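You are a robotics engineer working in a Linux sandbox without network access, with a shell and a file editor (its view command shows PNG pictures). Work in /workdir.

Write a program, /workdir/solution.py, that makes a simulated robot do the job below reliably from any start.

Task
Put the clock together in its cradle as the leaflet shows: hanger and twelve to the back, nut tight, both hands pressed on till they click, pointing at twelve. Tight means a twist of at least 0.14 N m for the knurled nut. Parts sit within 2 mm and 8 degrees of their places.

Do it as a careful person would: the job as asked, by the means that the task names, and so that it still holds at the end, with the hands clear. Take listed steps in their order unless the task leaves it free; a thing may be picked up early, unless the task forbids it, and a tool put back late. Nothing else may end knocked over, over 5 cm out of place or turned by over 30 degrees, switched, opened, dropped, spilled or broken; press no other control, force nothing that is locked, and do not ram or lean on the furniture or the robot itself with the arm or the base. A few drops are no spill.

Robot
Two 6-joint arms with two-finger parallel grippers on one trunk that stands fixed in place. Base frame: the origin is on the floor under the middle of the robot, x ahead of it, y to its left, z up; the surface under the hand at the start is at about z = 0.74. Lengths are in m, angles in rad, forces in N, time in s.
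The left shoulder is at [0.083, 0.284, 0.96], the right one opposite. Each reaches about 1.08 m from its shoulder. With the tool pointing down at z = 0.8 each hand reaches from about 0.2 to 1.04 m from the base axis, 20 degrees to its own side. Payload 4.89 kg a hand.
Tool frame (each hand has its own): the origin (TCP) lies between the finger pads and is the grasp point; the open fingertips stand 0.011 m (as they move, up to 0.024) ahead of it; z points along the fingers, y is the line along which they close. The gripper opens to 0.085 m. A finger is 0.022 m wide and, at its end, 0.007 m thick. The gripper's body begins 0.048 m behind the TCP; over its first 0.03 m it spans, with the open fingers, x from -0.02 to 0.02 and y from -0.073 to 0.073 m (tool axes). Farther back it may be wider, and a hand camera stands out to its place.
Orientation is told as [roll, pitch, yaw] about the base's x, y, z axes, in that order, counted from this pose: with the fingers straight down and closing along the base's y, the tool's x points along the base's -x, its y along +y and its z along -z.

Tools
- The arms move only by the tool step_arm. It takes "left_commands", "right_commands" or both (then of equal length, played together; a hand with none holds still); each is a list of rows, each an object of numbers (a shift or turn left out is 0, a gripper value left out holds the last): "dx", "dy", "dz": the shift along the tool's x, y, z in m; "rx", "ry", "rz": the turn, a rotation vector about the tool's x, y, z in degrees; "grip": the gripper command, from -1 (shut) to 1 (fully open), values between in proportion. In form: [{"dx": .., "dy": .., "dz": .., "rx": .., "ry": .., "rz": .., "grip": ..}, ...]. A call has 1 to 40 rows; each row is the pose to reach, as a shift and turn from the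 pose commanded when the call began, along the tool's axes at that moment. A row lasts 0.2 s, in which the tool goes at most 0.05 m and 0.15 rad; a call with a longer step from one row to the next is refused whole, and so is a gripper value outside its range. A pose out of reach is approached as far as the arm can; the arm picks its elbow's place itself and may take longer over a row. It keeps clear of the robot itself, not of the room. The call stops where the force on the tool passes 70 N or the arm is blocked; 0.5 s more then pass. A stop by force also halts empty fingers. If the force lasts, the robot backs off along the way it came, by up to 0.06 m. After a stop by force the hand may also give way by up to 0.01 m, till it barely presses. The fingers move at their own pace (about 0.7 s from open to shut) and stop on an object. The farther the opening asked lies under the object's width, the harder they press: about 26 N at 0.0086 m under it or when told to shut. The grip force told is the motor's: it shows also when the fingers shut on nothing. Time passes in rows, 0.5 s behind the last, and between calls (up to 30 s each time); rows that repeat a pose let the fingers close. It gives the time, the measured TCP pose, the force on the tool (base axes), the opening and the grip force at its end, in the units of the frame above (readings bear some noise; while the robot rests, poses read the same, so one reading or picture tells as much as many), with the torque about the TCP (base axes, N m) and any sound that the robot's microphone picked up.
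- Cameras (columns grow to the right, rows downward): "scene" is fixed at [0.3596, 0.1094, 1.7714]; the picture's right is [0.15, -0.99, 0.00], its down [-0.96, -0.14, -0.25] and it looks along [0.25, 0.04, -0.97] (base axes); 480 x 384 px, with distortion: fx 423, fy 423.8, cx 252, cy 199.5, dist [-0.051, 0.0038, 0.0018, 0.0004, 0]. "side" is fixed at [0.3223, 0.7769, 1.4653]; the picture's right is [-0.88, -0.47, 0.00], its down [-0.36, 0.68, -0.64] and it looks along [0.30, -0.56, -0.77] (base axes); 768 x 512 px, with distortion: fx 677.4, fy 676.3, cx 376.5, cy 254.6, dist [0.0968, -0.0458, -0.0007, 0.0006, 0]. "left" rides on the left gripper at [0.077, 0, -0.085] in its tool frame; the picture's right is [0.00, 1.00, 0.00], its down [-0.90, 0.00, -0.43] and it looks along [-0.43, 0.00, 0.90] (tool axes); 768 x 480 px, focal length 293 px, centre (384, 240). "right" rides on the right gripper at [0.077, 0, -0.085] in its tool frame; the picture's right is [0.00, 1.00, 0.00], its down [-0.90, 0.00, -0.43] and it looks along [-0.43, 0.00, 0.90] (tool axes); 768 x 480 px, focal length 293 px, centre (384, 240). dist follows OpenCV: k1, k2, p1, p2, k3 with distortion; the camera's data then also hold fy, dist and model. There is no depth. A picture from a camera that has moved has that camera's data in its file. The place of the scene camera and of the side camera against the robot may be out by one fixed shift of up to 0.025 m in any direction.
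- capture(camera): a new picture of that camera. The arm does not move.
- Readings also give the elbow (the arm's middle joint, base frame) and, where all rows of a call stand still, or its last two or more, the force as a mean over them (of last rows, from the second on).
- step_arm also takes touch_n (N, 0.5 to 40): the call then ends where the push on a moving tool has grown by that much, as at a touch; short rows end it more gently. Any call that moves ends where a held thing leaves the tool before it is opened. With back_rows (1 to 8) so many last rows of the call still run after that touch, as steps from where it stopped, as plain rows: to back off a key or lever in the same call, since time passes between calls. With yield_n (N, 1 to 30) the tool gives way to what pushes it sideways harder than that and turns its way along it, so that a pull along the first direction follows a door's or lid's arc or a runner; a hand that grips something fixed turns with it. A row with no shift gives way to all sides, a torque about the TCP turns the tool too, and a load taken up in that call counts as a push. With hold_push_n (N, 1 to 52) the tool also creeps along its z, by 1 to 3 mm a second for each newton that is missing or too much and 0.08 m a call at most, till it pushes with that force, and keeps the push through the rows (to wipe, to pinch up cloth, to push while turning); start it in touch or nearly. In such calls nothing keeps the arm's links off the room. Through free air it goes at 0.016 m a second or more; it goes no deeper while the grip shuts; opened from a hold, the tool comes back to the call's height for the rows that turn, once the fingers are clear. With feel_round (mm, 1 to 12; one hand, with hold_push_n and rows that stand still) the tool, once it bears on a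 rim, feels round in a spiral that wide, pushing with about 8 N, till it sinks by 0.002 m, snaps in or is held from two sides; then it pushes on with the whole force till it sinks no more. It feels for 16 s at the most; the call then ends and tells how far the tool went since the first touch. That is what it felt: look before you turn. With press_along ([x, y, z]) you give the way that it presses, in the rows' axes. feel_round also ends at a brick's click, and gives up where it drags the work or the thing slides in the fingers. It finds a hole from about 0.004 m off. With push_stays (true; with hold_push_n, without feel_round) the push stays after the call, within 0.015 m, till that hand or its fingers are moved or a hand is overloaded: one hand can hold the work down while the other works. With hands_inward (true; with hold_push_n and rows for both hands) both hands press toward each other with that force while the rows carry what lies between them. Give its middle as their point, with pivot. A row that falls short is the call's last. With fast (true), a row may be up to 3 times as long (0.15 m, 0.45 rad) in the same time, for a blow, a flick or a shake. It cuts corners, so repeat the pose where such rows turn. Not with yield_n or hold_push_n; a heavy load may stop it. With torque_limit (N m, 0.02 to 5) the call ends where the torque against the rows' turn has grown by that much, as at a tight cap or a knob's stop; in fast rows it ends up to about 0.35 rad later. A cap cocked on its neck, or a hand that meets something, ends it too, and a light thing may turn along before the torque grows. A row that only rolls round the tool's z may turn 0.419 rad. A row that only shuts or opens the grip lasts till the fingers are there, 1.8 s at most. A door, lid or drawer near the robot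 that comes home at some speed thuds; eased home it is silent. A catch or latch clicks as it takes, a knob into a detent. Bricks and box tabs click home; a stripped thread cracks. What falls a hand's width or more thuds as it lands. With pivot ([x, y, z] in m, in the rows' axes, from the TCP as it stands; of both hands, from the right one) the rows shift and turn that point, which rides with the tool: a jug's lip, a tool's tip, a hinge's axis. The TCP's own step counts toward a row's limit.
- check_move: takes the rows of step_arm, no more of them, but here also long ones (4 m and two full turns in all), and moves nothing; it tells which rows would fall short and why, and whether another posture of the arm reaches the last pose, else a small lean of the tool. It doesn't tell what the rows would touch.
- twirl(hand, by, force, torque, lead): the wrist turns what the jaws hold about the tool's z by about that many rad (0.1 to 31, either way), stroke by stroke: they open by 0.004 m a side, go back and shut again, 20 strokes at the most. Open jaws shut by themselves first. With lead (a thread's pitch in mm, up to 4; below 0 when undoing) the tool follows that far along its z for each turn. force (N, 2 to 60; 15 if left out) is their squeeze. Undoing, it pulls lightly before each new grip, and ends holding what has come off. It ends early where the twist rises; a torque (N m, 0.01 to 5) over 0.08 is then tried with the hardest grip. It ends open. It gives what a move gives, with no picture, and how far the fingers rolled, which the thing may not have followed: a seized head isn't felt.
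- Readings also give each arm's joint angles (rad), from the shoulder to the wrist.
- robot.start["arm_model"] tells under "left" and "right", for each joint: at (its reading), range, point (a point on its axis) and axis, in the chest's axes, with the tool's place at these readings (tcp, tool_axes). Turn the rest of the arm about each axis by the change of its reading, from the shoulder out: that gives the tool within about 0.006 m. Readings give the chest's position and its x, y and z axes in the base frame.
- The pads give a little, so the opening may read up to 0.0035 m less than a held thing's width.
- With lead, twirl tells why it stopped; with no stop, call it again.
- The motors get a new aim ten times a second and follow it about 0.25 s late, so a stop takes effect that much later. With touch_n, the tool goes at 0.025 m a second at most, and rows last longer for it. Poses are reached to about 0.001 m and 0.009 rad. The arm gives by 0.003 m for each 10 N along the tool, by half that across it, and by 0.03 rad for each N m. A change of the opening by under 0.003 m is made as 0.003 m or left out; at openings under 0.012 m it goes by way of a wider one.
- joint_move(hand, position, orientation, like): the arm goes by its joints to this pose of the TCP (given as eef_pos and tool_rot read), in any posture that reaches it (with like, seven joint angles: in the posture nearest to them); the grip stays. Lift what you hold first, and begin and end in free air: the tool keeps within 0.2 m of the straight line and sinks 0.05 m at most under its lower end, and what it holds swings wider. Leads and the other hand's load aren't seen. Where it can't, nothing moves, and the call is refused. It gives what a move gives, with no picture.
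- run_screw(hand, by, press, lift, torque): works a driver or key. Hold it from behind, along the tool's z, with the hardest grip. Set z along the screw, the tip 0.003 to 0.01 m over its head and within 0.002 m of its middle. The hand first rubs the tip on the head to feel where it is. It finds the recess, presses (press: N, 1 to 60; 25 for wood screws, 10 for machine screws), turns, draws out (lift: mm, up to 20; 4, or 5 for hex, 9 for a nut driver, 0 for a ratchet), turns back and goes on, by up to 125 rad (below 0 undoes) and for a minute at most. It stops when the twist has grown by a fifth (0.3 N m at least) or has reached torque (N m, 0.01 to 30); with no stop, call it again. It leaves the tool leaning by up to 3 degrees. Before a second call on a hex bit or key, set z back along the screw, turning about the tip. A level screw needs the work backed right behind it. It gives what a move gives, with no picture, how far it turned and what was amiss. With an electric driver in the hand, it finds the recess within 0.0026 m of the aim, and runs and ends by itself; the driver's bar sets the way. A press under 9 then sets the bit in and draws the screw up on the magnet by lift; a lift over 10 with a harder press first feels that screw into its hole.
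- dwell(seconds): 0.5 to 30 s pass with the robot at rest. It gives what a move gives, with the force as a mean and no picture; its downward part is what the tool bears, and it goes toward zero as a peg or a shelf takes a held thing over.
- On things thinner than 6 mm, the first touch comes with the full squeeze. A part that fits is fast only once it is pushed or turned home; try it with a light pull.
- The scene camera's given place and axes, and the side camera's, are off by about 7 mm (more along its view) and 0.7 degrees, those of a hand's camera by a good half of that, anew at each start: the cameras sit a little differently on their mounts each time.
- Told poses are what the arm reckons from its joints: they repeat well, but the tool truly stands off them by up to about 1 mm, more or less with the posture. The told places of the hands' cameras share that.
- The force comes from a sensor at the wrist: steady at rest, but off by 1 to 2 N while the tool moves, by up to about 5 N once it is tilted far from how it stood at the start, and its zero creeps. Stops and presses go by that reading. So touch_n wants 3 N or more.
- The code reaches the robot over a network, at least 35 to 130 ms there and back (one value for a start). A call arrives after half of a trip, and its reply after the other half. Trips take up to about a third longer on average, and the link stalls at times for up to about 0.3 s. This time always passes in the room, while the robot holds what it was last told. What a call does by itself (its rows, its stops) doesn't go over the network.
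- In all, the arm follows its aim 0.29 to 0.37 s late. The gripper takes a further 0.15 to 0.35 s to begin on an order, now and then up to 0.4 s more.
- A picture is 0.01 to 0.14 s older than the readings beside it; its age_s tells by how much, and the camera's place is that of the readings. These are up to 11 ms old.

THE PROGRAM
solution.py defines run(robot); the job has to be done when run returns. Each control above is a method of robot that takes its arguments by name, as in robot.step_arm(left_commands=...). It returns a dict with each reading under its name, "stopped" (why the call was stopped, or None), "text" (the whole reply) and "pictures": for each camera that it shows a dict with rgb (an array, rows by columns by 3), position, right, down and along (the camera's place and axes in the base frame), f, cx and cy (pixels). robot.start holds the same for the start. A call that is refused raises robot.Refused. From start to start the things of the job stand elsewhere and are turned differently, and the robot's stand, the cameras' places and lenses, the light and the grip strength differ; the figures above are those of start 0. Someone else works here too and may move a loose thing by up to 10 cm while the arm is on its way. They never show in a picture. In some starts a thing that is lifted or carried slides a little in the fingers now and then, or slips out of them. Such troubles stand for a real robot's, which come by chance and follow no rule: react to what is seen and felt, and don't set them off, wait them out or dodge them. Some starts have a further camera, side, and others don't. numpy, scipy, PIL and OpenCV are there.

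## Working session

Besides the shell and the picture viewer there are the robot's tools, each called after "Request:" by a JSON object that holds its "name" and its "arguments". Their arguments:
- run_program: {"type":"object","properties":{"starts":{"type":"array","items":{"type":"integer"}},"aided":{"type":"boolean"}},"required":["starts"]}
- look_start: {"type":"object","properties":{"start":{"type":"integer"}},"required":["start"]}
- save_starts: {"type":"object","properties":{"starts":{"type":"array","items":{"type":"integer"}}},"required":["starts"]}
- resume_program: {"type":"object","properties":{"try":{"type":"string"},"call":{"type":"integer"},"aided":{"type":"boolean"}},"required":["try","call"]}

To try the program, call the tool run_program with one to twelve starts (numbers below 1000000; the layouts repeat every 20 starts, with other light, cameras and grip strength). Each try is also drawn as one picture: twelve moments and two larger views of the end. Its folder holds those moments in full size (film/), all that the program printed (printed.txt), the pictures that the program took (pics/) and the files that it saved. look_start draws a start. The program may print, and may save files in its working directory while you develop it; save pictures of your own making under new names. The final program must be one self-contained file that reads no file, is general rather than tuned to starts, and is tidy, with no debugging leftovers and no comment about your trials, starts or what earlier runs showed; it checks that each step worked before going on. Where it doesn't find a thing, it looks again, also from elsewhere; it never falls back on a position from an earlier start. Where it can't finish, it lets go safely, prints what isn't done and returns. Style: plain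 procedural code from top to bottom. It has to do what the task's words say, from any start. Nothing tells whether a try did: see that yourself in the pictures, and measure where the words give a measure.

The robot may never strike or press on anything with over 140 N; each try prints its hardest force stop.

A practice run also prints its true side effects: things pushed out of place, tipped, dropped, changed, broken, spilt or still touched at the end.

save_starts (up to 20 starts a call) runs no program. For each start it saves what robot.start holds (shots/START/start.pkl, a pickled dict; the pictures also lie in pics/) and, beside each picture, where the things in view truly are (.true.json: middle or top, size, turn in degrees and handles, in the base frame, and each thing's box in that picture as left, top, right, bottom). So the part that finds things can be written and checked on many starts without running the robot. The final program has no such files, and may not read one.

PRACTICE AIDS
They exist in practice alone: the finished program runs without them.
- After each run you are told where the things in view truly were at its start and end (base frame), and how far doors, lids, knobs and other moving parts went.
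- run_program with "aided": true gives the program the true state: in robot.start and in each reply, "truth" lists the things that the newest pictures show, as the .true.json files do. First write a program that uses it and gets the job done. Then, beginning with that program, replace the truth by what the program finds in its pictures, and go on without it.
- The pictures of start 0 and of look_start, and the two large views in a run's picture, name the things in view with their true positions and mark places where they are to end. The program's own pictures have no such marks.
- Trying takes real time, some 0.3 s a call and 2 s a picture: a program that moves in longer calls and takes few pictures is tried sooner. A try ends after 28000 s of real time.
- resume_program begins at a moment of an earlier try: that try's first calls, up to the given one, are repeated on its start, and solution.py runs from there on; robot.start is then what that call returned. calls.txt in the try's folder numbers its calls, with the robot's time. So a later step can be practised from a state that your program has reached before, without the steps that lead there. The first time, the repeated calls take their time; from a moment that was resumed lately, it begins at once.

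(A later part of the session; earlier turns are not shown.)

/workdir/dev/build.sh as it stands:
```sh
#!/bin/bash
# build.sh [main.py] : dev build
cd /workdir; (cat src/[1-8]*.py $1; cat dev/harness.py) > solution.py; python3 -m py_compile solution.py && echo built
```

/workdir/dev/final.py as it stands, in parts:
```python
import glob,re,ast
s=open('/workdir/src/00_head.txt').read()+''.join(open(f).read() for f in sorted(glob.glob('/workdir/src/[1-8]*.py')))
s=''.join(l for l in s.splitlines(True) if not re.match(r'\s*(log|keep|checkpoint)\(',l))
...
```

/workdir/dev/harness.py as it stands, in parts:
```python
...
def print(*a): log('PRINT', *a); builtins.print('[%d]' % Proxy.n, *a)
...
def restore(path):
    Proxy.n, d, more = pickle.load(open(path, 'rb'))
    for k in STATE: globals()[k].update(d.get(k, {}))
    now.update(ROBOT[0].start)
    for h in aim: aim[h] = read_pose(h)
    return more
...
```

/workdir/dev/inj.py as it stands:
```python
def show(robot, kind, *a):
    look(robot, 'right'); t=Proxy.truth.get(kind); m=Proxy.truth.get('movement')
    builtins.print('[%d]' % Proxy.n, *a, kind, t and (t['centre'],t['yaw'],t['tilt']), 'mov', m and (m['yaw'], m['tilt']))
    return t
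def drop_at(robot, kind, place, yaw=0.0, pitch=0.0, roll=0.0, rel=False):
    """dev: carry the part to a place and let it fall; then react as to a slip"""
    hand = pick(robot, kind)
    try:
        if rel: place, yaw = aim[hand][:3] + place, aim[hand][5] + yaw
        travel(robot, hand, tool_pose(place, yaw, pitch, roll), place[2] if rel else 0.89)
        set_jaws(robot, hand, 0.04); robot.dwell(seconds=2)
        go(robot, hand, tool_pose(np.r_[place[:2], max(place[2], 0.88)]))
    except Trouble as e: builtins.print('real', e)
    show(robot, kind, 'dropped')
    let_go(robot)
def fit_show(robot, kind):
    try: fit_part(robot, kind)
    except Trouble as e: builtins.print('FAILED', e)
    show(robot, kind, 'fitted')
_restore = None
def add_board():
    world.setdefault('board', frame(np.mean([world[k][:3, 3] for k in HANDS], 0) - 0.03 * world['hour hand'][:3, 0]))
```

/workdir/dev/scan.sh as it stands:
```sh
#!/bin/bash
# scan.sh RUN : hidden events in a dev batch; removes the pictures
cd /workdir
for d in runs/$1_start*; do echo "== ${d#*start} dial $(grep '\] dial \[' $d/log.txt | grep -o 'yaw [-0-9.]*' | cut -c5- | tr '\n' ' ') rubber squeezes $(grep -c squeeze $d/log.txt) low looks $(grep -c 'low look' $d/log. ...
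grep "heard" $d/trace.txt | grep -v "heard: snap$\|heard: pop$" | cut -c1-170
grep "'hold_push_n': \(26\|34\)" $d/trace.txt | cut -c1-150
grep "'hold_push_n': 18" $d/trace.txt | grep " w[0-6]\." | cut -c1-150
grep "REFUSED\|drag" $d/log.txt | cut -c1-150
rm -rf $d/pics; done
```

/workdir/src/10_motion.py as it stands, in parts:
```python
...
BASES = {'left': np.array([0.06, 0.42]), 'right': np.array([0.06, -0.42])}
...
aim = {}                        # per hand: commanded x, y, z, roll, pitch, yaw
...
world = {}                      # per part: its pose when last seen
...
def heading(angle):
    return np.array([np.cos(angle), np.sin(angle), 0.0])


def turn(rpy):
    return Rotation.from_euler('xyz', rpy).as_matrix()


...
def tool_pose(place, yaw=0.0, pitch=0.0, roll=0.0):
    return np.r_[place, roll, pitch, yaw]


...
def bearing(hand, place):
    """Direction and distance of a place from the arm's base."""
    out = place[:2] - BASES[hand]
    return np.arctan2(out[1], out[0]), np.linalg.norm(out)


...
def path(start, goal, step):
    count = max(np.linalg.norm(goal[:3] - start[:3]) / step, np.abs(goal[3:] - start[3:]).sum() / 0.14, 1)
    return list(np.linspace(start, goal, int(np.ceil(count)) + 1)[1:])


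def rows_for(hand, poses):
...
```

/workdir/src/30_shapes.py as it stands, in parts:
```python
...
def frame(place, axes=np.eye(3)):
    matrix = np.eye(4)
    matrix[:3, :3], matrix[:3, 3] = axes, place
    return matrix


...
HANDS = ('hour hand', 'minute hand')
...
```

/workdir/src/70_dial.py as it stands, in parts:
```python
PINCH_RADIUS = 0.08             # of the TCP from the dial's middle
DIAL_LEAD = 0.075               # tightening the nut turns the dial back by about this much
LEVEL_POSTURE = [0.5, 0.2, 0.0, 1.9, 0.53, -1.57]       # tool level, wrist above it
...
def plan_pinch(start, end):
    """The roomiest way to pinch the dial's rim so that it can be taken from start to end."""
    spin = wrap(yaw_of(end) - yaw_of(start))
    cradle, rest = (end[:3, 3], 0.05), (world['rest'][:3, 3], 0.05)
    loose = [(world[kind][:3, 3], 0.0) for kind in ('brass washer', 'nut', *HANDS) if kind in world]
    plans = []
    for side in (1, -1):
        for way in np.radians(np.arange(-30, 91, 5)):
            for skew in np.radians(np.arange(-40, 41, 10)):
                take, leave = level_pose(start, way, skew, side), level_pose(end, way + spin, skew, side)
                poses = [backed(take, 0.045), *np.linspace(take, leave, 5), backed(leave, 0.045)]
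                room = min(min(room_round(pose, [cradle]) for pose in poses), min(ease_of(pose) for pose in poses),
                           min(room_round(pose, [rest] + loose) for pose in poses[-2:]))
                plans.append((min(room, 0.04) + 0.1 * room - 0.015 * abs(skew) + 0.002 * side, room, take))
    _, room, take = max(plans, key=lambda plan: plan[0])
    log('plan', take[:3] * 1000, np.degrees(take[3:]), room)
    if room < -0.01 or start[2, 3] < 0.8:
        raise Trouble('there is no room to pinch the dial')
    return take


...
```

Request:
{"name": "run_program", "arguments": {"starts": [2316,2317,2318,2319,2300,2301,2302,2303,2305,2306,2309,2311]}}

```text
start 2316: the program ran to its end; ended at 772 s after 361 calls; force stops 0; side effects: none; picture: runs/071_start2316/film.png
truly, at the start (base frame, m): clock movement middle [0.742, 0.191, 0.763], turned -98.0 degrees; rubber washer middle [0.704, -0.089, 0.756], turned -114.0 degrees; poured clock face middle [0.604, 0.272, 0.818], turned -75.0 degrees; brass washer middle [0.682, -0.139, 0.756], turned -114.0 degrees; knurled nut middle [0.524, -0.41, 0.744], turned 149.0 degrees; hour hand middle [0.793, -0.156, 0.758], turned -114.0 degrees; minute hand middle [0.779, -0.215, 0.758], turned -114.0 degrees; dial rest middle [0.604, 0.272, 0.777], turned -103.0 degrees; clock parts board middle [0.744, -0.167, 0.747], turned -114.0 degrees; leaflet middle [0.921, 0.183, 0.873], turned -93.0 degrees
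truly, at the end (base frame, m): clock movement middle [0.696, 0.07, 0.825], turned -88.0 degrees; rubber washer middle [0.685, 0.07, 0.819], turned -139.0 degrees; poured clock face middle [0.685, 0.07, 0.823], turned -88.0 degrees; brass washer middle [0.685, 0.07, 0.827], turned -152.0 degrees; knurled nut middle [0.685, 0.07, 0.831], turned 117.0 degrees; hour hand middle [0.703, 0.071, 0.839], turned -87.0 degrees; minute hand middle [0.714, 0.07, 0.846], turned -91.0 degrees
[84] With the movement: the left arm stopped: stopped in row 8 (left hand): the held thing left the tool; the commanded pose is now the measured one.
[351] The minute hand did not sit right.
[358] The clock is put together.

start 2317: the program ran to its end; ended at 812 s after 369 calls; force stops 0; side effects: none; picture: runs/071_start2317/film.png
truly, at the start (base frame, m): clock movement middle [0.626, 0.181, 0.763], turned -91.0 degrees; rubber washer middle [0.609, -0.179, 0.756], turned -71.0 degrees; poured clock face middle [0.715, 0.297, 0.818], turned -52.0 degrees; brass washer middle [0.626, -0.231, 0.756], turned -71.0 degrees; knurled nut middle [0.711, -0.382, 0.744], turned 91.0 degrees; hour hand middle [0.719, -0.168, 0.758], turned -71.0 degrees; minute hand middle [0.749, -0.221, 0.758], turned -71.0 degrees; dial rest middle [0.715, 0.297, 0.777], turned -80.0 degrees; clock parts board middle [0.691, -0.209, 0.747], turned -71.0 degrees
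truly, at the end (base frame, m): clock movement middle [0.746, 0.07, 0.825], turned -88.0 degrees; rubber washer middle [0.734, 0.07, 0.819], turned -98.0 degrees; poured clock face middle [0.735, 0.07, 0.823], turned -88.0 degrees; brass washer middle [0.735, 0.07, 0.827], turned -102.0 degrees; knurled nut middle [0.735, 0.07, 0.831], turned 57.0 degrees; hour hand middle [0.754, 0.07, 0.838], turned -90.0 degrees; minute hand middle [0.764, 0.07, 0.845], turned -89.0 degrees
[311] The hour hand did not sit right.
[360] The minute hand did not sit right.
[367] The clock is put together.

start 2318: the program ran to its end; ended at 776 s after 346 calls; force stops 0; side effects: none; picture: runs/071_start2318/film.png
truly, at the start (base frame, m): clock movement middle [0.521, 0.013, 0.763], turned 139.0 degrees; rubber washer middle [0.598, -0.135, 0.756], turned -99.0 degrees; poured clock face middle [0.527, 0.448, 0.818], turned -98.0 degrees; brass washer middle [0.59, -0.19, 0.756], turned -99.0 degrees; knurled nut middle [0.409, -0.175, 0.744], turned 81.0 degrees; hour hand middle [0.701, -0.178, 0.758], turned -99.0 degrees; minute hand middle [0.703, -0.239, 0.758], turned -99.0 degrees; dial rest middle [0.527, 0.448, 0.777], turned -126.0 degrees; clock parts board middle [0.657, -0.201, 0.747], turned -99.0 degrees; leaflet middle [0.817, 0.215, 0.873], turned -110.0 degrees
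truly, at the end (base frame, m): clock movement middle [0.647, 0.17, 0.825], turned -90.0 degrees; rubber washer middle [0.636, 0.17, 0.819], turned -139.0 degrees; poured clock face middle [0.636, 0.17, 0.823], turned -90.0 degrees; brass washer middle [0.635, 0.17, 0.827], turned -139.0 degrees; knurled nut middle [0.636, 0.17, 0.831], turned 23.0 degrees; hour hand middle [0.654, 0.17, 0.839], turned -92.0 degrees; minute hand middle [0.665, 0.17, 0.846], turned -91.0 degrees; dial rest middle [0.527, 0.448, 0.777], turned -126.0 degrees
[343] The clock is put together.

start 2319: the program ran to its end; ended at 753 s after 342 calls; force stops 0; side effects: none; picture: runs/071_start2319/film.png
truly, at the start (base frame, m): clock movement middle [0.71, 0.079, 0.763], turned -64.0 degrees; rubber washer middle [0.548, -0.071, 0.756], turned -73.0 degrees; poured clock face middle [0.638, 0.34, 0.818], turned -39.0 degrees; brass washer middle [0.564, -0.124, 0.756], turned -73.0 degrees; knurled nut middle [0.576, -0.283, 0.744], turned -136.0 degrees; hour hand middle [0.659, -0.063, 0.758], turned -73.0 degrees; minute hand middle [0.687, -0.117, 0.758], turned -73.0 degrees; dial rest middle [0.638, 0.34, 0.777], turned -67.0 degrees; clock parts board middle [0.629, -0.103, 0.747], turned -73.0 degrees
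truly, at the end (base frame, m): clock movement middle [0.696, 0.17, 0.825], turned -89.0 degrees; rubber washer middle [0.686, 0.17, 0.819], turned -126.0 degrees; poured clock face middle [0.685, 0.171, 0.823], turned -89.0 degrees; brass washer middle [0.685, 0.171, 0.827], turned -105.0 degrees; knurled nut middle [0.685, 0.17, 0.831], turned 180.0 degrees; hour hand middle [0.704, 0.17, 0.839], turned -89.0 degrees; minute hand middle [0.715, 0.171, 0.846], turned -88.0 degrees
[339] The clock is put together.

start 2300: the program ran to its end; ended at 788 s after 371 calls; force stops 0; side effects: none; picture: runs/071_start2300/film.png
truly, at the start (base frame, m): clock movement middle [0.551, 0.167, 0.763], turned -178.0 degrees; rubber washer middle [0.535, -0.165, 0.756], turned -67.0 degrees; poured clock face middle [0.574, 0.388, 0.818], turned -44.0 degrees; brass washer middle [0.556, -0.215, 0.756], turned -67.0 degrees; knurled nut middle [0.595, -0.194, 0.752], turned -148.0 degrees; hour hand middle [0.645, -0.146, 0.758], turned -67.0 degrees; minute hand middle [0.678, -0.197, 0.758], turned -67.0 degrees; dial rest middle [0.574, 0.388, 0.777], turned -72.0 degrees; clock parts board middle [0.619, -0.189, 0.747], turned -67.0 degrees; leaflet middle [0.905, 0.298, 0.873], turned -100.0 degrees
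truly, at the end (base frame, m): clock movement middle [0.696, 0.17, 0.825], turned -88.0 degrees; rubber washer middle [0.685, 0.17, 0.819], turned -97.0 degrees; poured clock face middle [0.685, 0.17, 0.823], turned -88.0 degrees; brass washer middle [0.685, 0.17, 0.827], turned -105.0 degrees; knurled nut middle [0.685, 0.17, 0.831], turned 156.0 degrees; hour hand middle [0.704, 0.17, 0.838], turned -90.0 degrees; minute hand middle [0.714, 0.171, 0.845], turned -89.0 degrees; dial rest middle [0.574, 0.388, 0.777], turned -72.0 degrees
[313] The hour hand did not sit right.
[362] The minute hand did not sit right.
[369] The clock is put together.

start 2301: the program ran to its end; ended at 779 s after 344 calls; force stops 0; side effects: none; picture: runs/071_start2301/film.png
truly, at the start (base frame, m): clock movement middle [0.603, 0.015, 0.763], turned 23.0 degrees; rubber washer middle [0.492, -0.085, 0.756], turned -95.0 degrees; poured clock face middle [0.53, 0.257, 0.818], turned -86.0 degrees; brass washer middle [0.488, -0.14, 0.756], turned -95.0 degrees; knurled nut middle [0.425, -0.277, 0.744], turned -167.0 degrees; hour hand middle [0.598, -0.119, 0.758], turned -95.0 degrees; minute hand middle [0.604, -0.18, 0.758], turned -95.0 degrees; dial rest middle [0.53, 0.257, 0.777], turned -114.0 degrees; clock parts board middle [0.555, -0.146, 0.747], turned -95.0 degrees; leaflet middle [0.847, 0.188, 0.873], turned -103.0 degrees
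truly, at the end (base frame, m): clock movement middle [0.646, 0.12, 0.825], turned -89.0 degrees; rubber washer middle [0.635, 0.12, 0.819], turned -136.0 degrees; poured clock face middle [0.635, 0.12, 0.823], turned -88.0 degrees; brass washer middle [0.635, 0.12, 0.827], turned -135.0 degrees; knurled nut middle [0.635, 0.12, 0.831], turned 146.0 degrees; hour hand middle [0.654, 0.121, 0.839], turned -88.0 degrees; minute hand middle [0.665, 0.12, 0.846], turned -89.0 degrees
[342] The clock is put together.

start 2302: the program ran to its end; ended at 819 s after 373 calls; force stops 0; side effects: none; picture: runs/071_start2302/film.png
truly, at the start (base frame, m): clock movement middle [0.531, 0.123, 0.763], turned -18.0 degrees; rubber washer middle [0.593, -0.028, 0.756], turned -120.0 degrees; poured clock face middle [0.645, 0.463, 0.818], turned -63.0 degrees; brass washer middle [0.565, -0.076, 0.756], turned -120.0 degrees; knurled nut middle [0.59, -0.277, 0.744], turned -137.0 degrees; hour hand middle [0.674, -0.104, 0.758], turned -120.0 degrees; minute hand middle [0.653, -0.162, 0.758], turned -120.0 degrees; dial rest middle [0.645, 0.463, 0.777], turned -91.0 degrees; clock parts board middle [0.624, -0.11, 0.747], turned -120.0 degrees; leaflet middle [0.928, 0.201, 0.873], turned -103.0 degrees
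truly, at the end (base frame, m): clock movement middle [0.646, 0.17, 0.825], turned -89.0 degrees; rubber washer middle [0.636, 0.17, 0.819], turned -160.0 degrees; poured clock face middle [0.635, 0.17, 0.823], turned -90.0 degrees; brass washer middle [0.635, 0.17, 0.827], turned -172.0 degrees; knurled nut middle [0.635, 0.17, 0.831], turned 177.0 degrees; hour hand middle [0.654, 0.17, 0.839], turned -89.0 degrees; minute hand middle [0.665, 0.17, 0.846], turned -89.0 degrees; dial rest middle [0.645, 0.463, 0.777], turned -91.0 degrees
[371] The clock is put together.

start 2303: the program ran to its end; ended at 806 s after 358 calls; force stops 0; side effects: none; picture: runs/071_start2303/film.png
truly, at the start (base frame, m): clock movement middle [0.697, -0.079, 0.763], turned 176.0 degrees; rubber washer middle [0.699, -0.209, 0.756], turned -90.0 degrees; poured clock face middle [0.694, 0.279, 0.818], turned -91.0 degrees; brass washer middle [0.699, -0.264, 0.756], turned -90.0 degrees; knurled nut middle [0.637, -0.281, 0.744], turned -119.0 degrees; hour hand middle [0.808, -0.234, 0.758], turned -90.0 degrees; minute hand middle [0.818, -0.294, 0.758], turned -90.0 degrees; clock parts board middle [0.767, -0.264, 0.747], turned -90.0 degrees; dial rest middle [0.694, 0.279, 0.777], turned -119.0 degrees
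truly, at the end (base frame, m): clock movement middle [0.746, 0.07, 0.825], turned -88.0 degrees; rubber washer middle [0.735, 0.07, 0.819], turned -119.0 degrees; poured clock face middle [0.735, 0.07, 0.823], turned -87.0 degrees; brass washer middle [0.735, 0.07, 0.827], turned -111.0 degrees; knurled nut middle [0.735, 0.07, 0.831], turned -159.0 degrees; hour hand middle [0.753, 0.071, 0.839], turned -87.0 degrees; minute hand middle [0.765, 0.07, 0.846], turned -90.0 degrees
[348] The minute hand did not sit right.
[355] The clock is put together.

start 2305: the program ran to its end; ended at 765 s after 344 calls; force stops 0; side effects: none; picture: runs/071_start2305/film.png
truly, at the start (base frame, m): clock movement middle [0.643, -0.145, 0.763], turned -83.0 degrees; rubber washer middle [0.736, -0.243, 0.756], turned -111.0 degrees; poured clock face middle [0.683, 0.277, 0.818], turned -35.0 degrees; brass washer middle [0.717, -0.294, 0.756], turned -111.0 degrees; knurled nut middle [0.627, -0.447, 0.744], turned 2.0 degrees; hour hand middle [0.829, -0.305, 0.758], turned -111.0 degrees; minute hand middle [0.818, -0.365, 0.758], turned -111.0 degrees; clock parts board middle [0.78, -0.318, 0.747], turned -111.0 degrees
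truly, at the end (base frame, m): clock movement middle [0.746, -0.03, 0.825], turned -92.0 degrees; rubber washer middle [0.736, -0.03, 0.819], turned -144.0 degrees; poured clock face middle [0.736, -0.03, 0.823], turned -91.0 degrees; brass washer middle [0.735, -0.03, 0.827], turned -142.0 degrees; knurled nut middle [0.735, -0.03, 0.831], turned -28.0 degrees; hour hand middle [0.754, -0.03, 0.839], turned -90.0 degrees; minute hand middle [0.765, -0.031, 0.846], turned -91.0 degrees
[342] The clock is put together.

start 2306: the program ran to its end; ended at 751 s after 341 calls; force stops 0; side effects: none; picture: runs/071_start2306/film.png
truly, at the start (base frame, m): clock movement middle [0.442, -0.104, 0.763], turned -172.0 degrees; rubber washer middle [0.658, -0.288, 0.756], turned -87.0 degrees; poured clock face middle [0.487, 0.212, 0.818], turned -77.0 degrees; brass washer middle [0.661, -0.342, 0.756], turned -87.0 degrees; knurled nut middle [0.707, -0.367, 0.752], turned 94.0 degrees; hour hand middle [0.768, -0.307, 0.758], turned -87.0 degrees; minute hand middle [0.782, -0.366, 0.758], turned -87.0 degrees; dial rest middle [0.487, 0.212, 0.777], turned -105.0 degrees; leaflet middle [0.802, 0.056, 0.873], turned -84.0 degrees; clock parts board middle [0.729, -0.339, 0.747], turned -87.0 degrees
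truly, at the end (base frame, m): clock movement middle [0.597, 0.02, 0.825], turned -90.0 degrees; rubber washer middle [0.586, 0.02, 0.819], turned -117.0 degrees; poured clock face middle [0.585, 0.02, 0.823], turned -89.0 degrees; brass washer middle [0.585, 0.02, 0.827], turned -106.0 degrees; knurled nut middle [0.586, 0.02, 0.831], turned 55.0 degrees; hour hand middle [0.604, 0.02, 0.839], turned -90.0 degrees; minute hand middle [0.615, 0.02, 0.846], turned -90.0 degrees
[338] The clock is put together.

start 2309: the program ran to its end; ended at 996 s after 453 calls; force stops 0; side effects: none; picture: runs/071_start2309/film.png
truly, at the start (base frame, m): clock movement middle [0.598, -0.171, 0.763], turned -150.0 degrees; rubber washer middle [0.517, -0.369, 0.756], turned -72.0 degrees; poured clock face middle [0.555, 0.225, 0.818], turned -36.0 degrees; brass washer middle [0.534, -0.421, 0.756], turned -72.0 degrees; knurled nut middle [0.638, -0.484, 0.748], turned 105.0 degrees; hour hand middle [0.628, -0.359, 0.758], turned -72.0 degrees; minute hand middle [0.657, -0.412, 0.758], turned -72.0 degrees; clock parts board middle [0.598, -0.4, 0.747], turned -72.0 degrees; dial rest middle [0.555, 0.225, 0.777], turned -64.0 degrees; leaflet middle [0.87, 0.066, 0.873], turned -80.0 degrees
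truly, at the end (base frame, m): clock movement middle [0.646, -0.03, 0.825], turned -89.0 degrees; rubber washer middle [0.636, -0.03, 0.819], turned -121.0 degrees; poured clock face middle [0.636, -0.03, 0.823], turned -88.0 degrees; brass washer middle [0.636, -0.03, 0.827], turned -77.0 degrees; knurled nut middle [0.635, -0.03, 0.831], turned 157.0 degrees; hour hand middle [0.654, -0.03, 0.839], turned -90.0 degrees; minute hand middle [0.665, -0.03, 0.846], turned -91.0 degrees; clock parts board middle [0.599, -0.4, 0.747], turned -72.0 degrees
[87] With the movement: the movement has slid in the fingers.
[145] With the rubber washer: the right arm stopped: stopped in row 8 (right hand): the held thing left the tool; the commanded pose is now the measured one.
[359] The nut did not sit right.
[451] The clock is put together.

start 2311: the program ran to its end; ended at 865 s after 380 calls; force stops 0; side effects: none; picture: runs/071_start2311/film.png
truly, at the start (base frame, m): clock movement middle [0.801, 0.066, 0.763], turned 6.0 degrees; rubber washer middle [0.777, -0.1, 0.756], turned -96.0 degrees; poured clock face middle [0.662, 0.362, 0.818], turned -89.0 degrees; brass washer middle [0.771, -0.154, 0.756], turned -96.0 degrees; knurled nut middle [0.628, -0.28, 0.744], turned 147.0 degrees; hour hand middle [0.882, -0.136, 0.758], turned -96.0 degrees; minute hand middle [0.887, -0.197, 0.758], turned -96.0 degrees; dial rest middle [0.662, 0.362, 0.777], turned -117.0 degrees; clock parts board middle [0.839, -0.162, 0.747], turned -96.0 degrees
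truly, at the end (base frame, m): clock movement middle [0.747, 0.17, 0.825], turned -90.0 degrees; rubber washer middle [0.736, 0.17, 0.819], turned -139.0 degrees; poured clock face middle [0.736, 0.171, 0.823], turned -89.0 degrees; brass washer middle [0.735, 0.17, 0.827], turned -133.0 degrees; knurled nut middle [0.736, 0.17, 0.831], turned 105.0 degrees; hour hand middle [0.754, 0.17, 0.839], turned -90.0 degrees; minute hand middle [0.765, 0.17, 0.846], turned -89.0 degrees
[377] The clock is put together.
```

```bash
cd /workdir && dev/scan.sh 071
```

```text
== 2300 dial 0.0 -0.7 -0.7 1.7 1.4 1.7  rubber squeezes 1 low looks 6 pushes 0
== 2301 dial 0.0 1.8 1.6 1.4  rubber squeezes 2 low looks 6 pushes 0
== 2302 dial 0.0 0.2 0.1 -0.3  rubber squeezes 2 low looks 7 pushes 1
== 2303 dial 0.0 1.3 1.2 1.1 3.1  rubber squeezes 1 low looks 6 pushes 2
== 2305 dial 0.0 -2.0 -1.8 -1.2  rubber squeezes 1 low looks 6 pushes 2
296 step_arm r t683 p[735.3 -31.3 865.5] r[ 0.2 -0.4 -0.9] F[-3.  -1.4 16.8] w3.0 g8 {'hold_push_n': 18.0} | heard: snap
332 step_arm r t745 p[735.1 -30.7 872.2] r[-0.3 -0.1 -0.7] F[-2.7  0.6 18.7] w1.5 g5 {'hold_push_n': 18.0} | heard: snap
== 2306 dial 0.0 1.4 1.2 0.9  rubber squeezes 1 low looks 6 pushes 1
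== 2309 dial 0.0 2.9 5.5 4.1 2.3 2.1 2.0  rubber squeezes 2 low looks 8 pushes 0
== 2311 dial 0.0 0.7 0.7 1.1  rubber squeezes 2 low looks 6 pushes 1
== 2316 dial 0.0 -2.5 -2.3 -2.1 1.7  rubber squeezes 1 low looks 6 pushes 0
== 2317 dial 0.0 1.5 1.2 2.1 1.8 2.1  rubber squeezes 1 low looks 6 pushes 0
== 2318 dial 0.0 0.1 0.1 0.1  rubber squeezes 1 low looks 6 pushes 1
== 2319 dial 0.0 1.8 1.4 1.1  rubber squeezes 1 low looks 6 pushes 1
294 step_arm r t675 p[686.3 169.5 865.8] r[ 0.4 -0.6  1.2] F[-1.7 -2.4 19.2] w3.3 g7 {'hold_push_n': 18.0} | heard: snap
```

```bash
cd /workdir; sed -i 's/^DIAL_LEAD = 0.075 /DIAL_LEAD = 0.068 /' src/70_dial.py; grep -E "squeeze|low look|at depth|truth rub" runs/071_start2302/log.txt | sed -n 3,12p | cut -c1-150; cat > dev/r3.py <<'E'
def main(robot):
    restore('/workdir/runs/042_start35/cp_hour_hand.pkl')
    way = heading(bearing('right', np.array([.785, .17]))[0])
    for z in (0.80, 0.85, 0.87, 0.89, 0.91):
        out = []
        for d in (0.905, 0.915, 0.925, 0.935, 0.945):
            goal = tool_pose(np.r_[BASES['right'], z] + d * way)
            o = robot.check_move(right_commands=rows_for('right', path(aim['right'], goal, 0.04)))
            t = o['text'].replace('\n', ' ')
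            out.append('%.3f:%s' % (d, t[:260] if z == 0.87 and d in (0.905, 0.935) else ('short' if 'short' in t and 'no row' not in t.lower() else 'ok')))
        builtins.print(z, *out)
E
dev/build.sh "dev/inj.py dev/r3.py"
```

```text
[101] at depth [-0.2  0.2 -0.1 -0.   3.  -3.7] 0.643
[125] low look [594.  -28.2 757. ] yaw 0.0 tilt 0.0 0.929 yaw 40.000 lean 0.000
[127] at depth [ 0.3  0.  -0.  -4.  -2.   1.9] 0.844
[129] squeeze 1.700 24.900 0.700
[131] squeeze 2.100 24.900 1.300
[226] low look [566.5 -75.8 757. ] yaw -3.8 tilt 0.0 0.929 yaw 40.000 lean 0.000
[228] at depth [-0.   0.3 -0.  -3.  -2.   1.9] 0.818
[260] low look [ 591.8 -277.6  747.3] yaw 0.0 tilt 0.0 0.668 yaw 30.000 lean 0.000
[262] at depth [ 0.5  0.3  0.6  2.   2.  -3.6] 0.691
[308] low look [659.  -95.3 761.5] yaw -30.7 tilt 3.3 0.757 yaw -15.847 lean 0.000
built
```

Request:
{"name": "resume_program", "arguments": {"try": "042_start35", "call": 256}}

```text
start 35: the program ran to its end; ended at 609 s after 25 calls; force stops 0; side effects: none; picture: runs/072_start35/film.png
truly, at the start (base frame, m): clock movement middle [0.743, 0.03, 0.763], turned -95.0 degrees; rubber washer middle [0.557, -0.087, 0.756], turned -101.0 degrees; poured clock face middle [0.606, 0.312, 0.818], turned -41.0 degrees; brass washer middle [0.547, -0.141, 0.756], turned -101.0 degrees; knurled nut middle [0.622, -0.355, 0.744], turned 87.0 degrees; hour hand middle [0.659, -0.133, 0.758], turned -101.0 degrees; minute hand middle [0.658, -0.194, 0.758], turned -101.0 degrees; dial rest middle [0.606, 0.312, 0.777], turned -69.0 degrees; clock parts board middle [0.613, -0.154, 0.747], turned -101.0 degrees
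truly, at the end (base frame, m): clock movement middle [0.696, 0.12, 0.825], turned -89.0 degrees; rubber washer middle [0.685, 0.12, 0.819], turned -135.0 degrees; poured clock face middle [0.685, 0.12, 0.823], turned -89.0 degrees; brass washer middle [0.685, 0.12, 0.827], turned -136.0 degrees; knurled nut middle [0.685, 0.12, 0.831], turned 50.0 degrees; hour hand middle [0.659, -0.133, 0.758], turned -101.0 degrees; minute hand middle [0.658, -0.194, 0.758], turned -101.0 degrees; dial rest middle [0.606, 0.312, 0.777], turned -69.0 degrees; leaflet middle [0.922, 0.004, 0.873], turned -91.0 degrees; clock parts board middle [0.613, -0.154, 0.747], turned -101.0 degrees
0.8 0.905:ok 0.915:ok 0.925:ok 0.935:short 0.945:short
0.85 0.905:ok 0.915:ok 0.925:short 0.935:short 0.945:short
0.87 0.905:every row is in reach 0.915:ok 0.925:short 0.935:right hand would fall short: row 7, 8 (row 7: joint 3 at its end (1 is at the shoulder); short by 0.009 m and 0.07 rad; no clear posture reaches the last pose from here; it does with the tool turned by [0.367, -0.367, 0.0] rad about the base axes) 0.945:short
0.89 0.905:ok 0.915:short 0.925:short 0.935:short 0.945:short
0.91 0.905:ok 0.915:short 0.925:short 0.935:short 0.945:short
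```

```bash
cd /workdir && rm -rf runs/072_start35/pics; cat > dev/mc.py <<'E'
import glob, numpy as np
src=''.join(open(f).read() for f in sorted(glob.glob('/workdir/src/[1-8]*.py')))
src=src.replace("    _, room, take = max(plans, key=lambda plan: plan[0])\n","    _, room, take = max(plans, key=lambda plan: plan[0])\n    ROOM.append(room)\n")
ROOM=[]; log=keep=lambda *a:None
exec(src)
rng=np.random.default_rng(0); bad=[]; rooms=[]; nog=0; N=250
for i in range(N):
    c=np.array([rng.choice([.585,.635,.685,.735,.785],p=[.1,.22,.36,.22,.1]), rng.choice([-.03,.02,.07,.12,.17]), .804])
    world.clear(); world['cradle']=frame(c)
    d=c+[rng.uniform(-.125,.035), rng.uniform(.17,.32), .017]; yaw=np.radians(rng.uniform(-12,66))
    world['dial']=world['rest']=frame(d, turn([0,0,yaw]))
    b=c+[rng.uniform(-.13,.15), rng.uniform(-.385,-.195), -.047]; R=turn([0,0,np.radians(rng.uniform(-32,26))])
    for k,o in (('brass washer',(-.068,0,0)),('hour hand',(.022,.03,0)),('minute hand',(.022,-.03,0))): world[k]=frame(b+R@o)
    end=frame(c+[0,0,.022], turn([0,0,DIAL_LEAD]))
    try: plan_pinch(world['dial'], end)
    except Trouble: bad.append((c[:2].round(3), (d-c)[:2].round(3), round(np.degrees(yaw)), (b-c)[:2].round(3), round(ROOM[-1],3)))
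    far=max(bearing('right',world[k][:3,3])[1] for k in HANDS); nog+=far>0.9
print('pinch room pct', np.percentile(ROOM,[0,1,5,10,25,50]).round(3), 'fail', len(bad), 'hands beyond .9:', nog, 'of', N)
for x in bad[:12]: print(x)
E
time python3 dev/mc.py
```

```text
pinch room pct [-0.017 -0.009  0.02   0.027  0.037  0.04 ] fail 3 hands beyond .9: 7 of 250
(array([0.585, 0.07 ]), array([-0.004,  0.247]), 60, array([-0.111, -0.225]), np.float64(-0.012))
(array([0.635, 0.02 ]), array([-0.113,  0.308]), 0, array([-0.103, -0.201]), np.float64(-0.017))
(array([0.585, 0.12 ]), array([0.008, 0.273]), 65, array([ 0.082, -0.272]), np.float64(-0.015))
real	0m48.871s
user	0m48.903s
sys	0m0.084s
```

```bash
cd /workdir && ls && ls src && wc -l src/* && cat dev/final.py && df -h . | tail -1
```

```text
__pycache__
dev
pics
runs
shots
solution.py
src
start0
v
00_head.txt
10_motion.py
20_camera.py
30_shapes.py
40_vision.py
45_calibrate.py
48_measure.py
50_find.py
60_handle.py
70_dial.py
80_steps.py
    5 src/00_head.txt
  180 src/10_motion.py
   55 src/20_camera.py
  145 src/30_shapes.py
  167 src/40_vision.py
   31 src/45_calibrate.py
  103 src/48_measure.py
  122 src/50_find.py
  348 src/60_handle.py
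  161 src/70_dial.py
  261 src/80_steps.py
 1578 total
import glob,re,ast
s=open('/workdir/src/00_head.txt').read()+''.join(open(f).read() for f in sorted(glob.glob('/workdir/src/[1-8]*.py')))
s=''.join(l for l in s.splitlines(True) if not re.match(r'\s*(log|keep|checkpoint)\(',l))
ast.parse(s); open('/workdir/solution.py','w').write(s)
print('final', len(s.splitlines()),'lines; long:',[(i+1,len(l)) for i,l in enumerate(s.splitlines()) if len(l)>120])
# unused locals / names
t=ast.parse(s); loads={n.id for n in ast.walk(t) if isinstance(n,ast.Name) and isinstance(n.ctx,ast.Load)}
for n in t.body:
    if isinstance(n,ast.FunctionDef):
        if n.name not in loads and n.name!='run': print('unused def',n.name)
        L={m.id for m in ast.walk(n) if isinstance(m,ast.Name) and isinstance(m.ctx,ast.Load)}
        S={m.id for m in ast.walk(n) if isinstance(m,ast.Name) and isinstance(m.ctx,ast.Store)}|{a.arg for a in n.args.args}
        if S-L-{'_'}: print('unused in',n.name,S-L-{'_'})
    if isinstance(n,ast.Assign):
        for m in ast.walk(n):
            if isinstance(m,ast.Name) and isinstance(m.ctx,ast.Store) and m.id.isupper() and m.id not in loads: print('unused const',m.id)
/dev/vda        252G   18G   64G  22% /
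```

```bash
cd /workdir && cat src/00_head.txt src/10_motion.py
```

```text
"""Put a clock together in its cradle: movement, rubber washer, dial, brass washer, nut, hour hand, minute hand.

The hand cameras find each part by its colours and measure it by its edges. Each step is checked by sight, touch or
sound, and is begun anew from what is seen if it did not work.
"""
import cv2
import numpy as np
from scipy.optimize import least_squares
from scipy.spatial.transform import Rotation

UP = np.array([0.0, 0.0, 1.0])
TOOL_DOWN = np.diag([-1.0, 1.0, -1.0])
FULL_OPENING = 0.085
TIP = 0.0241                    # fingertips ahead of the TCP, jaws half shut or less
WRIST = 0.242                   # behind the TCP
GIVE = 0.00055                  # how far the arm's aim lies beyond the tool for each N of a push
TRAVEL_HEIGHT = 0.92
BASES = {'left': np.array([0.06, 0.42]), 'right': np.array([0.06, -0.42])}
PARKING = {'left': np.array([0.4, 0.66, 1.06, 0, 0, 0]), 'right': np.array([0.4, -0.6, 1.06, 0, 0, 0])}
CAMERA_PLACE = np.array([0.077, 0.0, -0.085])
CAMERA_AXES = np.array([[0.0, -0.90283, -0.43], [1.0, 0.0, 0.0], [0.0, -0.43, 0.90283]])

now = {}                        # the latest readings
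sounds = []                     # what the microphone has picked up
aim = {}                        # per hand: commanded x, y, z, roll, pitch, yaw
mount = {}                      # per hand: the camera's shift and turn off its told mount
balance = {}                    # per hand: colour gains that make the table grey
world = {}                      # per part: its pose when last seen
carried = {}                    # per hand that holds a part: the part's name and its pose in the tool's frame


class Trouble(Exception):
    """A step that could not be done."""


def wrap(angle):
    return (angle + np.pi) % (2 * np.pi) - np.pi


def unit(vector):
    return vector / np.maximum(np.linalg.norm(vector, axis=-1, keepdims=True), 1e-12)


def heading(angle):
    return np.array([np.cos(angle), np.sin(angle), 0.0])


def turn(rpy):
    return Rotation.from_euler('xyz', rpy).as_matrix()


def tool_axes(pose):
    return turn(pose[3:]) @ TOOL_DOWN


def tool_pose(place, yaw=0.0, pitch=0.0, roll=0.0):
    return np.r_[place, roll, pitch, yaw]


def raised(pose, by):
    return pose + np.r_[0.0, 0.0, by, 0.0, 0.0, 0.0]


def backed(pose, by):
    return pose - np.r_[by * tool_axes(pose)[:, 2], 0.0, 0.0, 0.0]


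def bearing(hand, place):
    """Direction and distance of a place from the arm's base."""
    out = place[:2] - BASES[hand]
    return np.arctan2(out[1], out[0]), np.linalg.norm(out)


def read_pose(hand):
    pose = np.r_[now[hand + '_eef_pos'], now[hand + '_tool_rot']]
    if hand in aim:
        pose[5] = aim[hand][5] + wrap(pose[5] - aim[hand][5])
    return pose


def path(start, goal, step):
    count = max(np.linalg.norm(goal[:3] - start[:3]) / step, np.abs(goal[3:] - start[3:]).sum() / 0.14, 1)
    return list(np.linspace(start, goal, int(np.ceil(count)) + 1)[1:])


def rows_for(hand, poses):
    axes = tool_axes(aim[hand])
    rows = []
    for pose in poses:
        shift = axes.T @ (pose[:3] - aim[hand][:3])
        twist = Rotation.from_matrix(axes.T @ tool_axes(pose)).as_rotvec(degrees=True)
        rows.append(dict(zip(('dx', 'dy', 'dz', 'rx', 'ry', 'rz'), map(float, [*shift, *twist]))))
    return rows


def note(reply):
    now.clear()
    now.update(reply)
    sounds.append(str(reply.get('heard')))


def play(robot, hand, poses, **options):
    """Run the tool through these poses, as far as it gets. Gives the reason for a stop, or None."""
    for first in range(0, len(poses), 20):
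        part = poses[first:first + 20]
        note(robot.step_arm(**{hand + '_commands': rows_for(hand, part)}, **options))
        aim[hand] = part[-1].copy()
        miss = read_pose(hand) - aim[hand]
        if now['stopped'] or np.linalg.norm(miss[:3]) > 0.005 or np.abs(miss[3:]).max() > 0.05:
            aim[hand] += miss
            break
    return now['stopped']


def move(robot, hand, *goals, step=0.04):
    """Move through free air by way of these poses and come to rest. Gives whether the last was reached."""
    for route in (goals, goals[-1:]):
        poses = [aim[hand]]
        for goal in route:
            poses += path(poses[-1], goal, step)
        stop = play(robot, hand, poses[1:] + [poses[-1]] * 2)
        if stop and (hand in carried or 'left the tool' not in stop):
            raise Trouble(f'the {hand} arm stopped: {stop}')
        miss = read_pose(hand) - goals[-1]
        if np.linalg.norm(miss[:3]) < 0.0015 and np.abs(miss[3:]).max() < 0.02:
            aim[hand] += 0.4 * miss
            return True
        log('miss', hand, miss * 1000)
        aim[hand] = read_pose(hand)
        if np.linalg.norm(miss[:3]) > 0.03:
            break
    return False


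def go(robot, hand, *goals, step=0.04):
    if not move(robot, hand, *goals, step=step):
        raise Trouble(f'a pose is out of the {hand} arm\'s reach')


def within_reach(hand, pose):
    """The pose, drawn toward the arm's base if the arm is too short for it."""
    ahead, distance = bearing(hand, backed(pose, WRIST))
    reach = 0.893 - 0.3 * (pose[2] - 0.92) - 0.04 * abs(pose[4])
    return pose - np.r_[max(0.0, distance - reach) * heading(ahead), 0.0, 0.0, 0.0]


def travel(robot, hand, goal, height=TRAVEL_HEIGHT):
    """Go up, across and down to a pose. Gives whether it was reached."""
    if np.linalg.norm(goal[:2] - aim[hand][:2]) < 0.003:
        return move(robot, hand, goal)
    ends = [raised(pose, max(0.0, height - pose[2])) for pose in (aim[hand], goal)]
    return move(robot, hand, *(within_reach(hand, pose) for pose in (ends[0], *path(*ends, 0.04))), goal)


def park(robot, hand):
    if np.linalg.norm(aim[hand][:3] - PARKING[hand][:3]) > 0.03:
        travel(robot, hand, PARKING[hand], 1.0)


def approach(robot, hand, goal, touch=4.0, step=0.004):
    """Go straight toward a pose till something is felt. Gives whether something was."""
    return play(robot, hand, path(aim[hand], goal, step) + [goal], touch_n=touch) is not None


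def push(robot, hand, force, **options):
    """Bear down along the fingers with this force."""
    play(robot, hand, [aim[hand]] * 10, hold_push_n=force, **options)
    aim[hand] = backed(read_pose(hand), -GIVE * force)


def set_jaws(robot, hand, opening):
    command = float(np.clip(2 * opening / FULL_OPENING - 1, -1, 1))
    for _ in range(3):
        note(robot.step_arm(**{hand + '_commands': [{'grip': command}]}))
        if not now['stopped']:
            return


def look(robot, hand):
    picture = robot.capture(camera=hand)['pictures'][hand]
    axes = np.column_stack([picture['right'], picture['down'], picture['along']])
    return {'hand': hand, 'rgb': np.asarray(picture['rgb']), 'f': picture['f'],
            'centre': np.array([picture['cx'], picture['cy']]), 'opening': now[hand + '_width'],
            'place': np.array(now[hand + '_eef_pos']),
            'axes': Rotation.from_matrix(axes @ CAMERA_AXES.T).as_matrix()}
```

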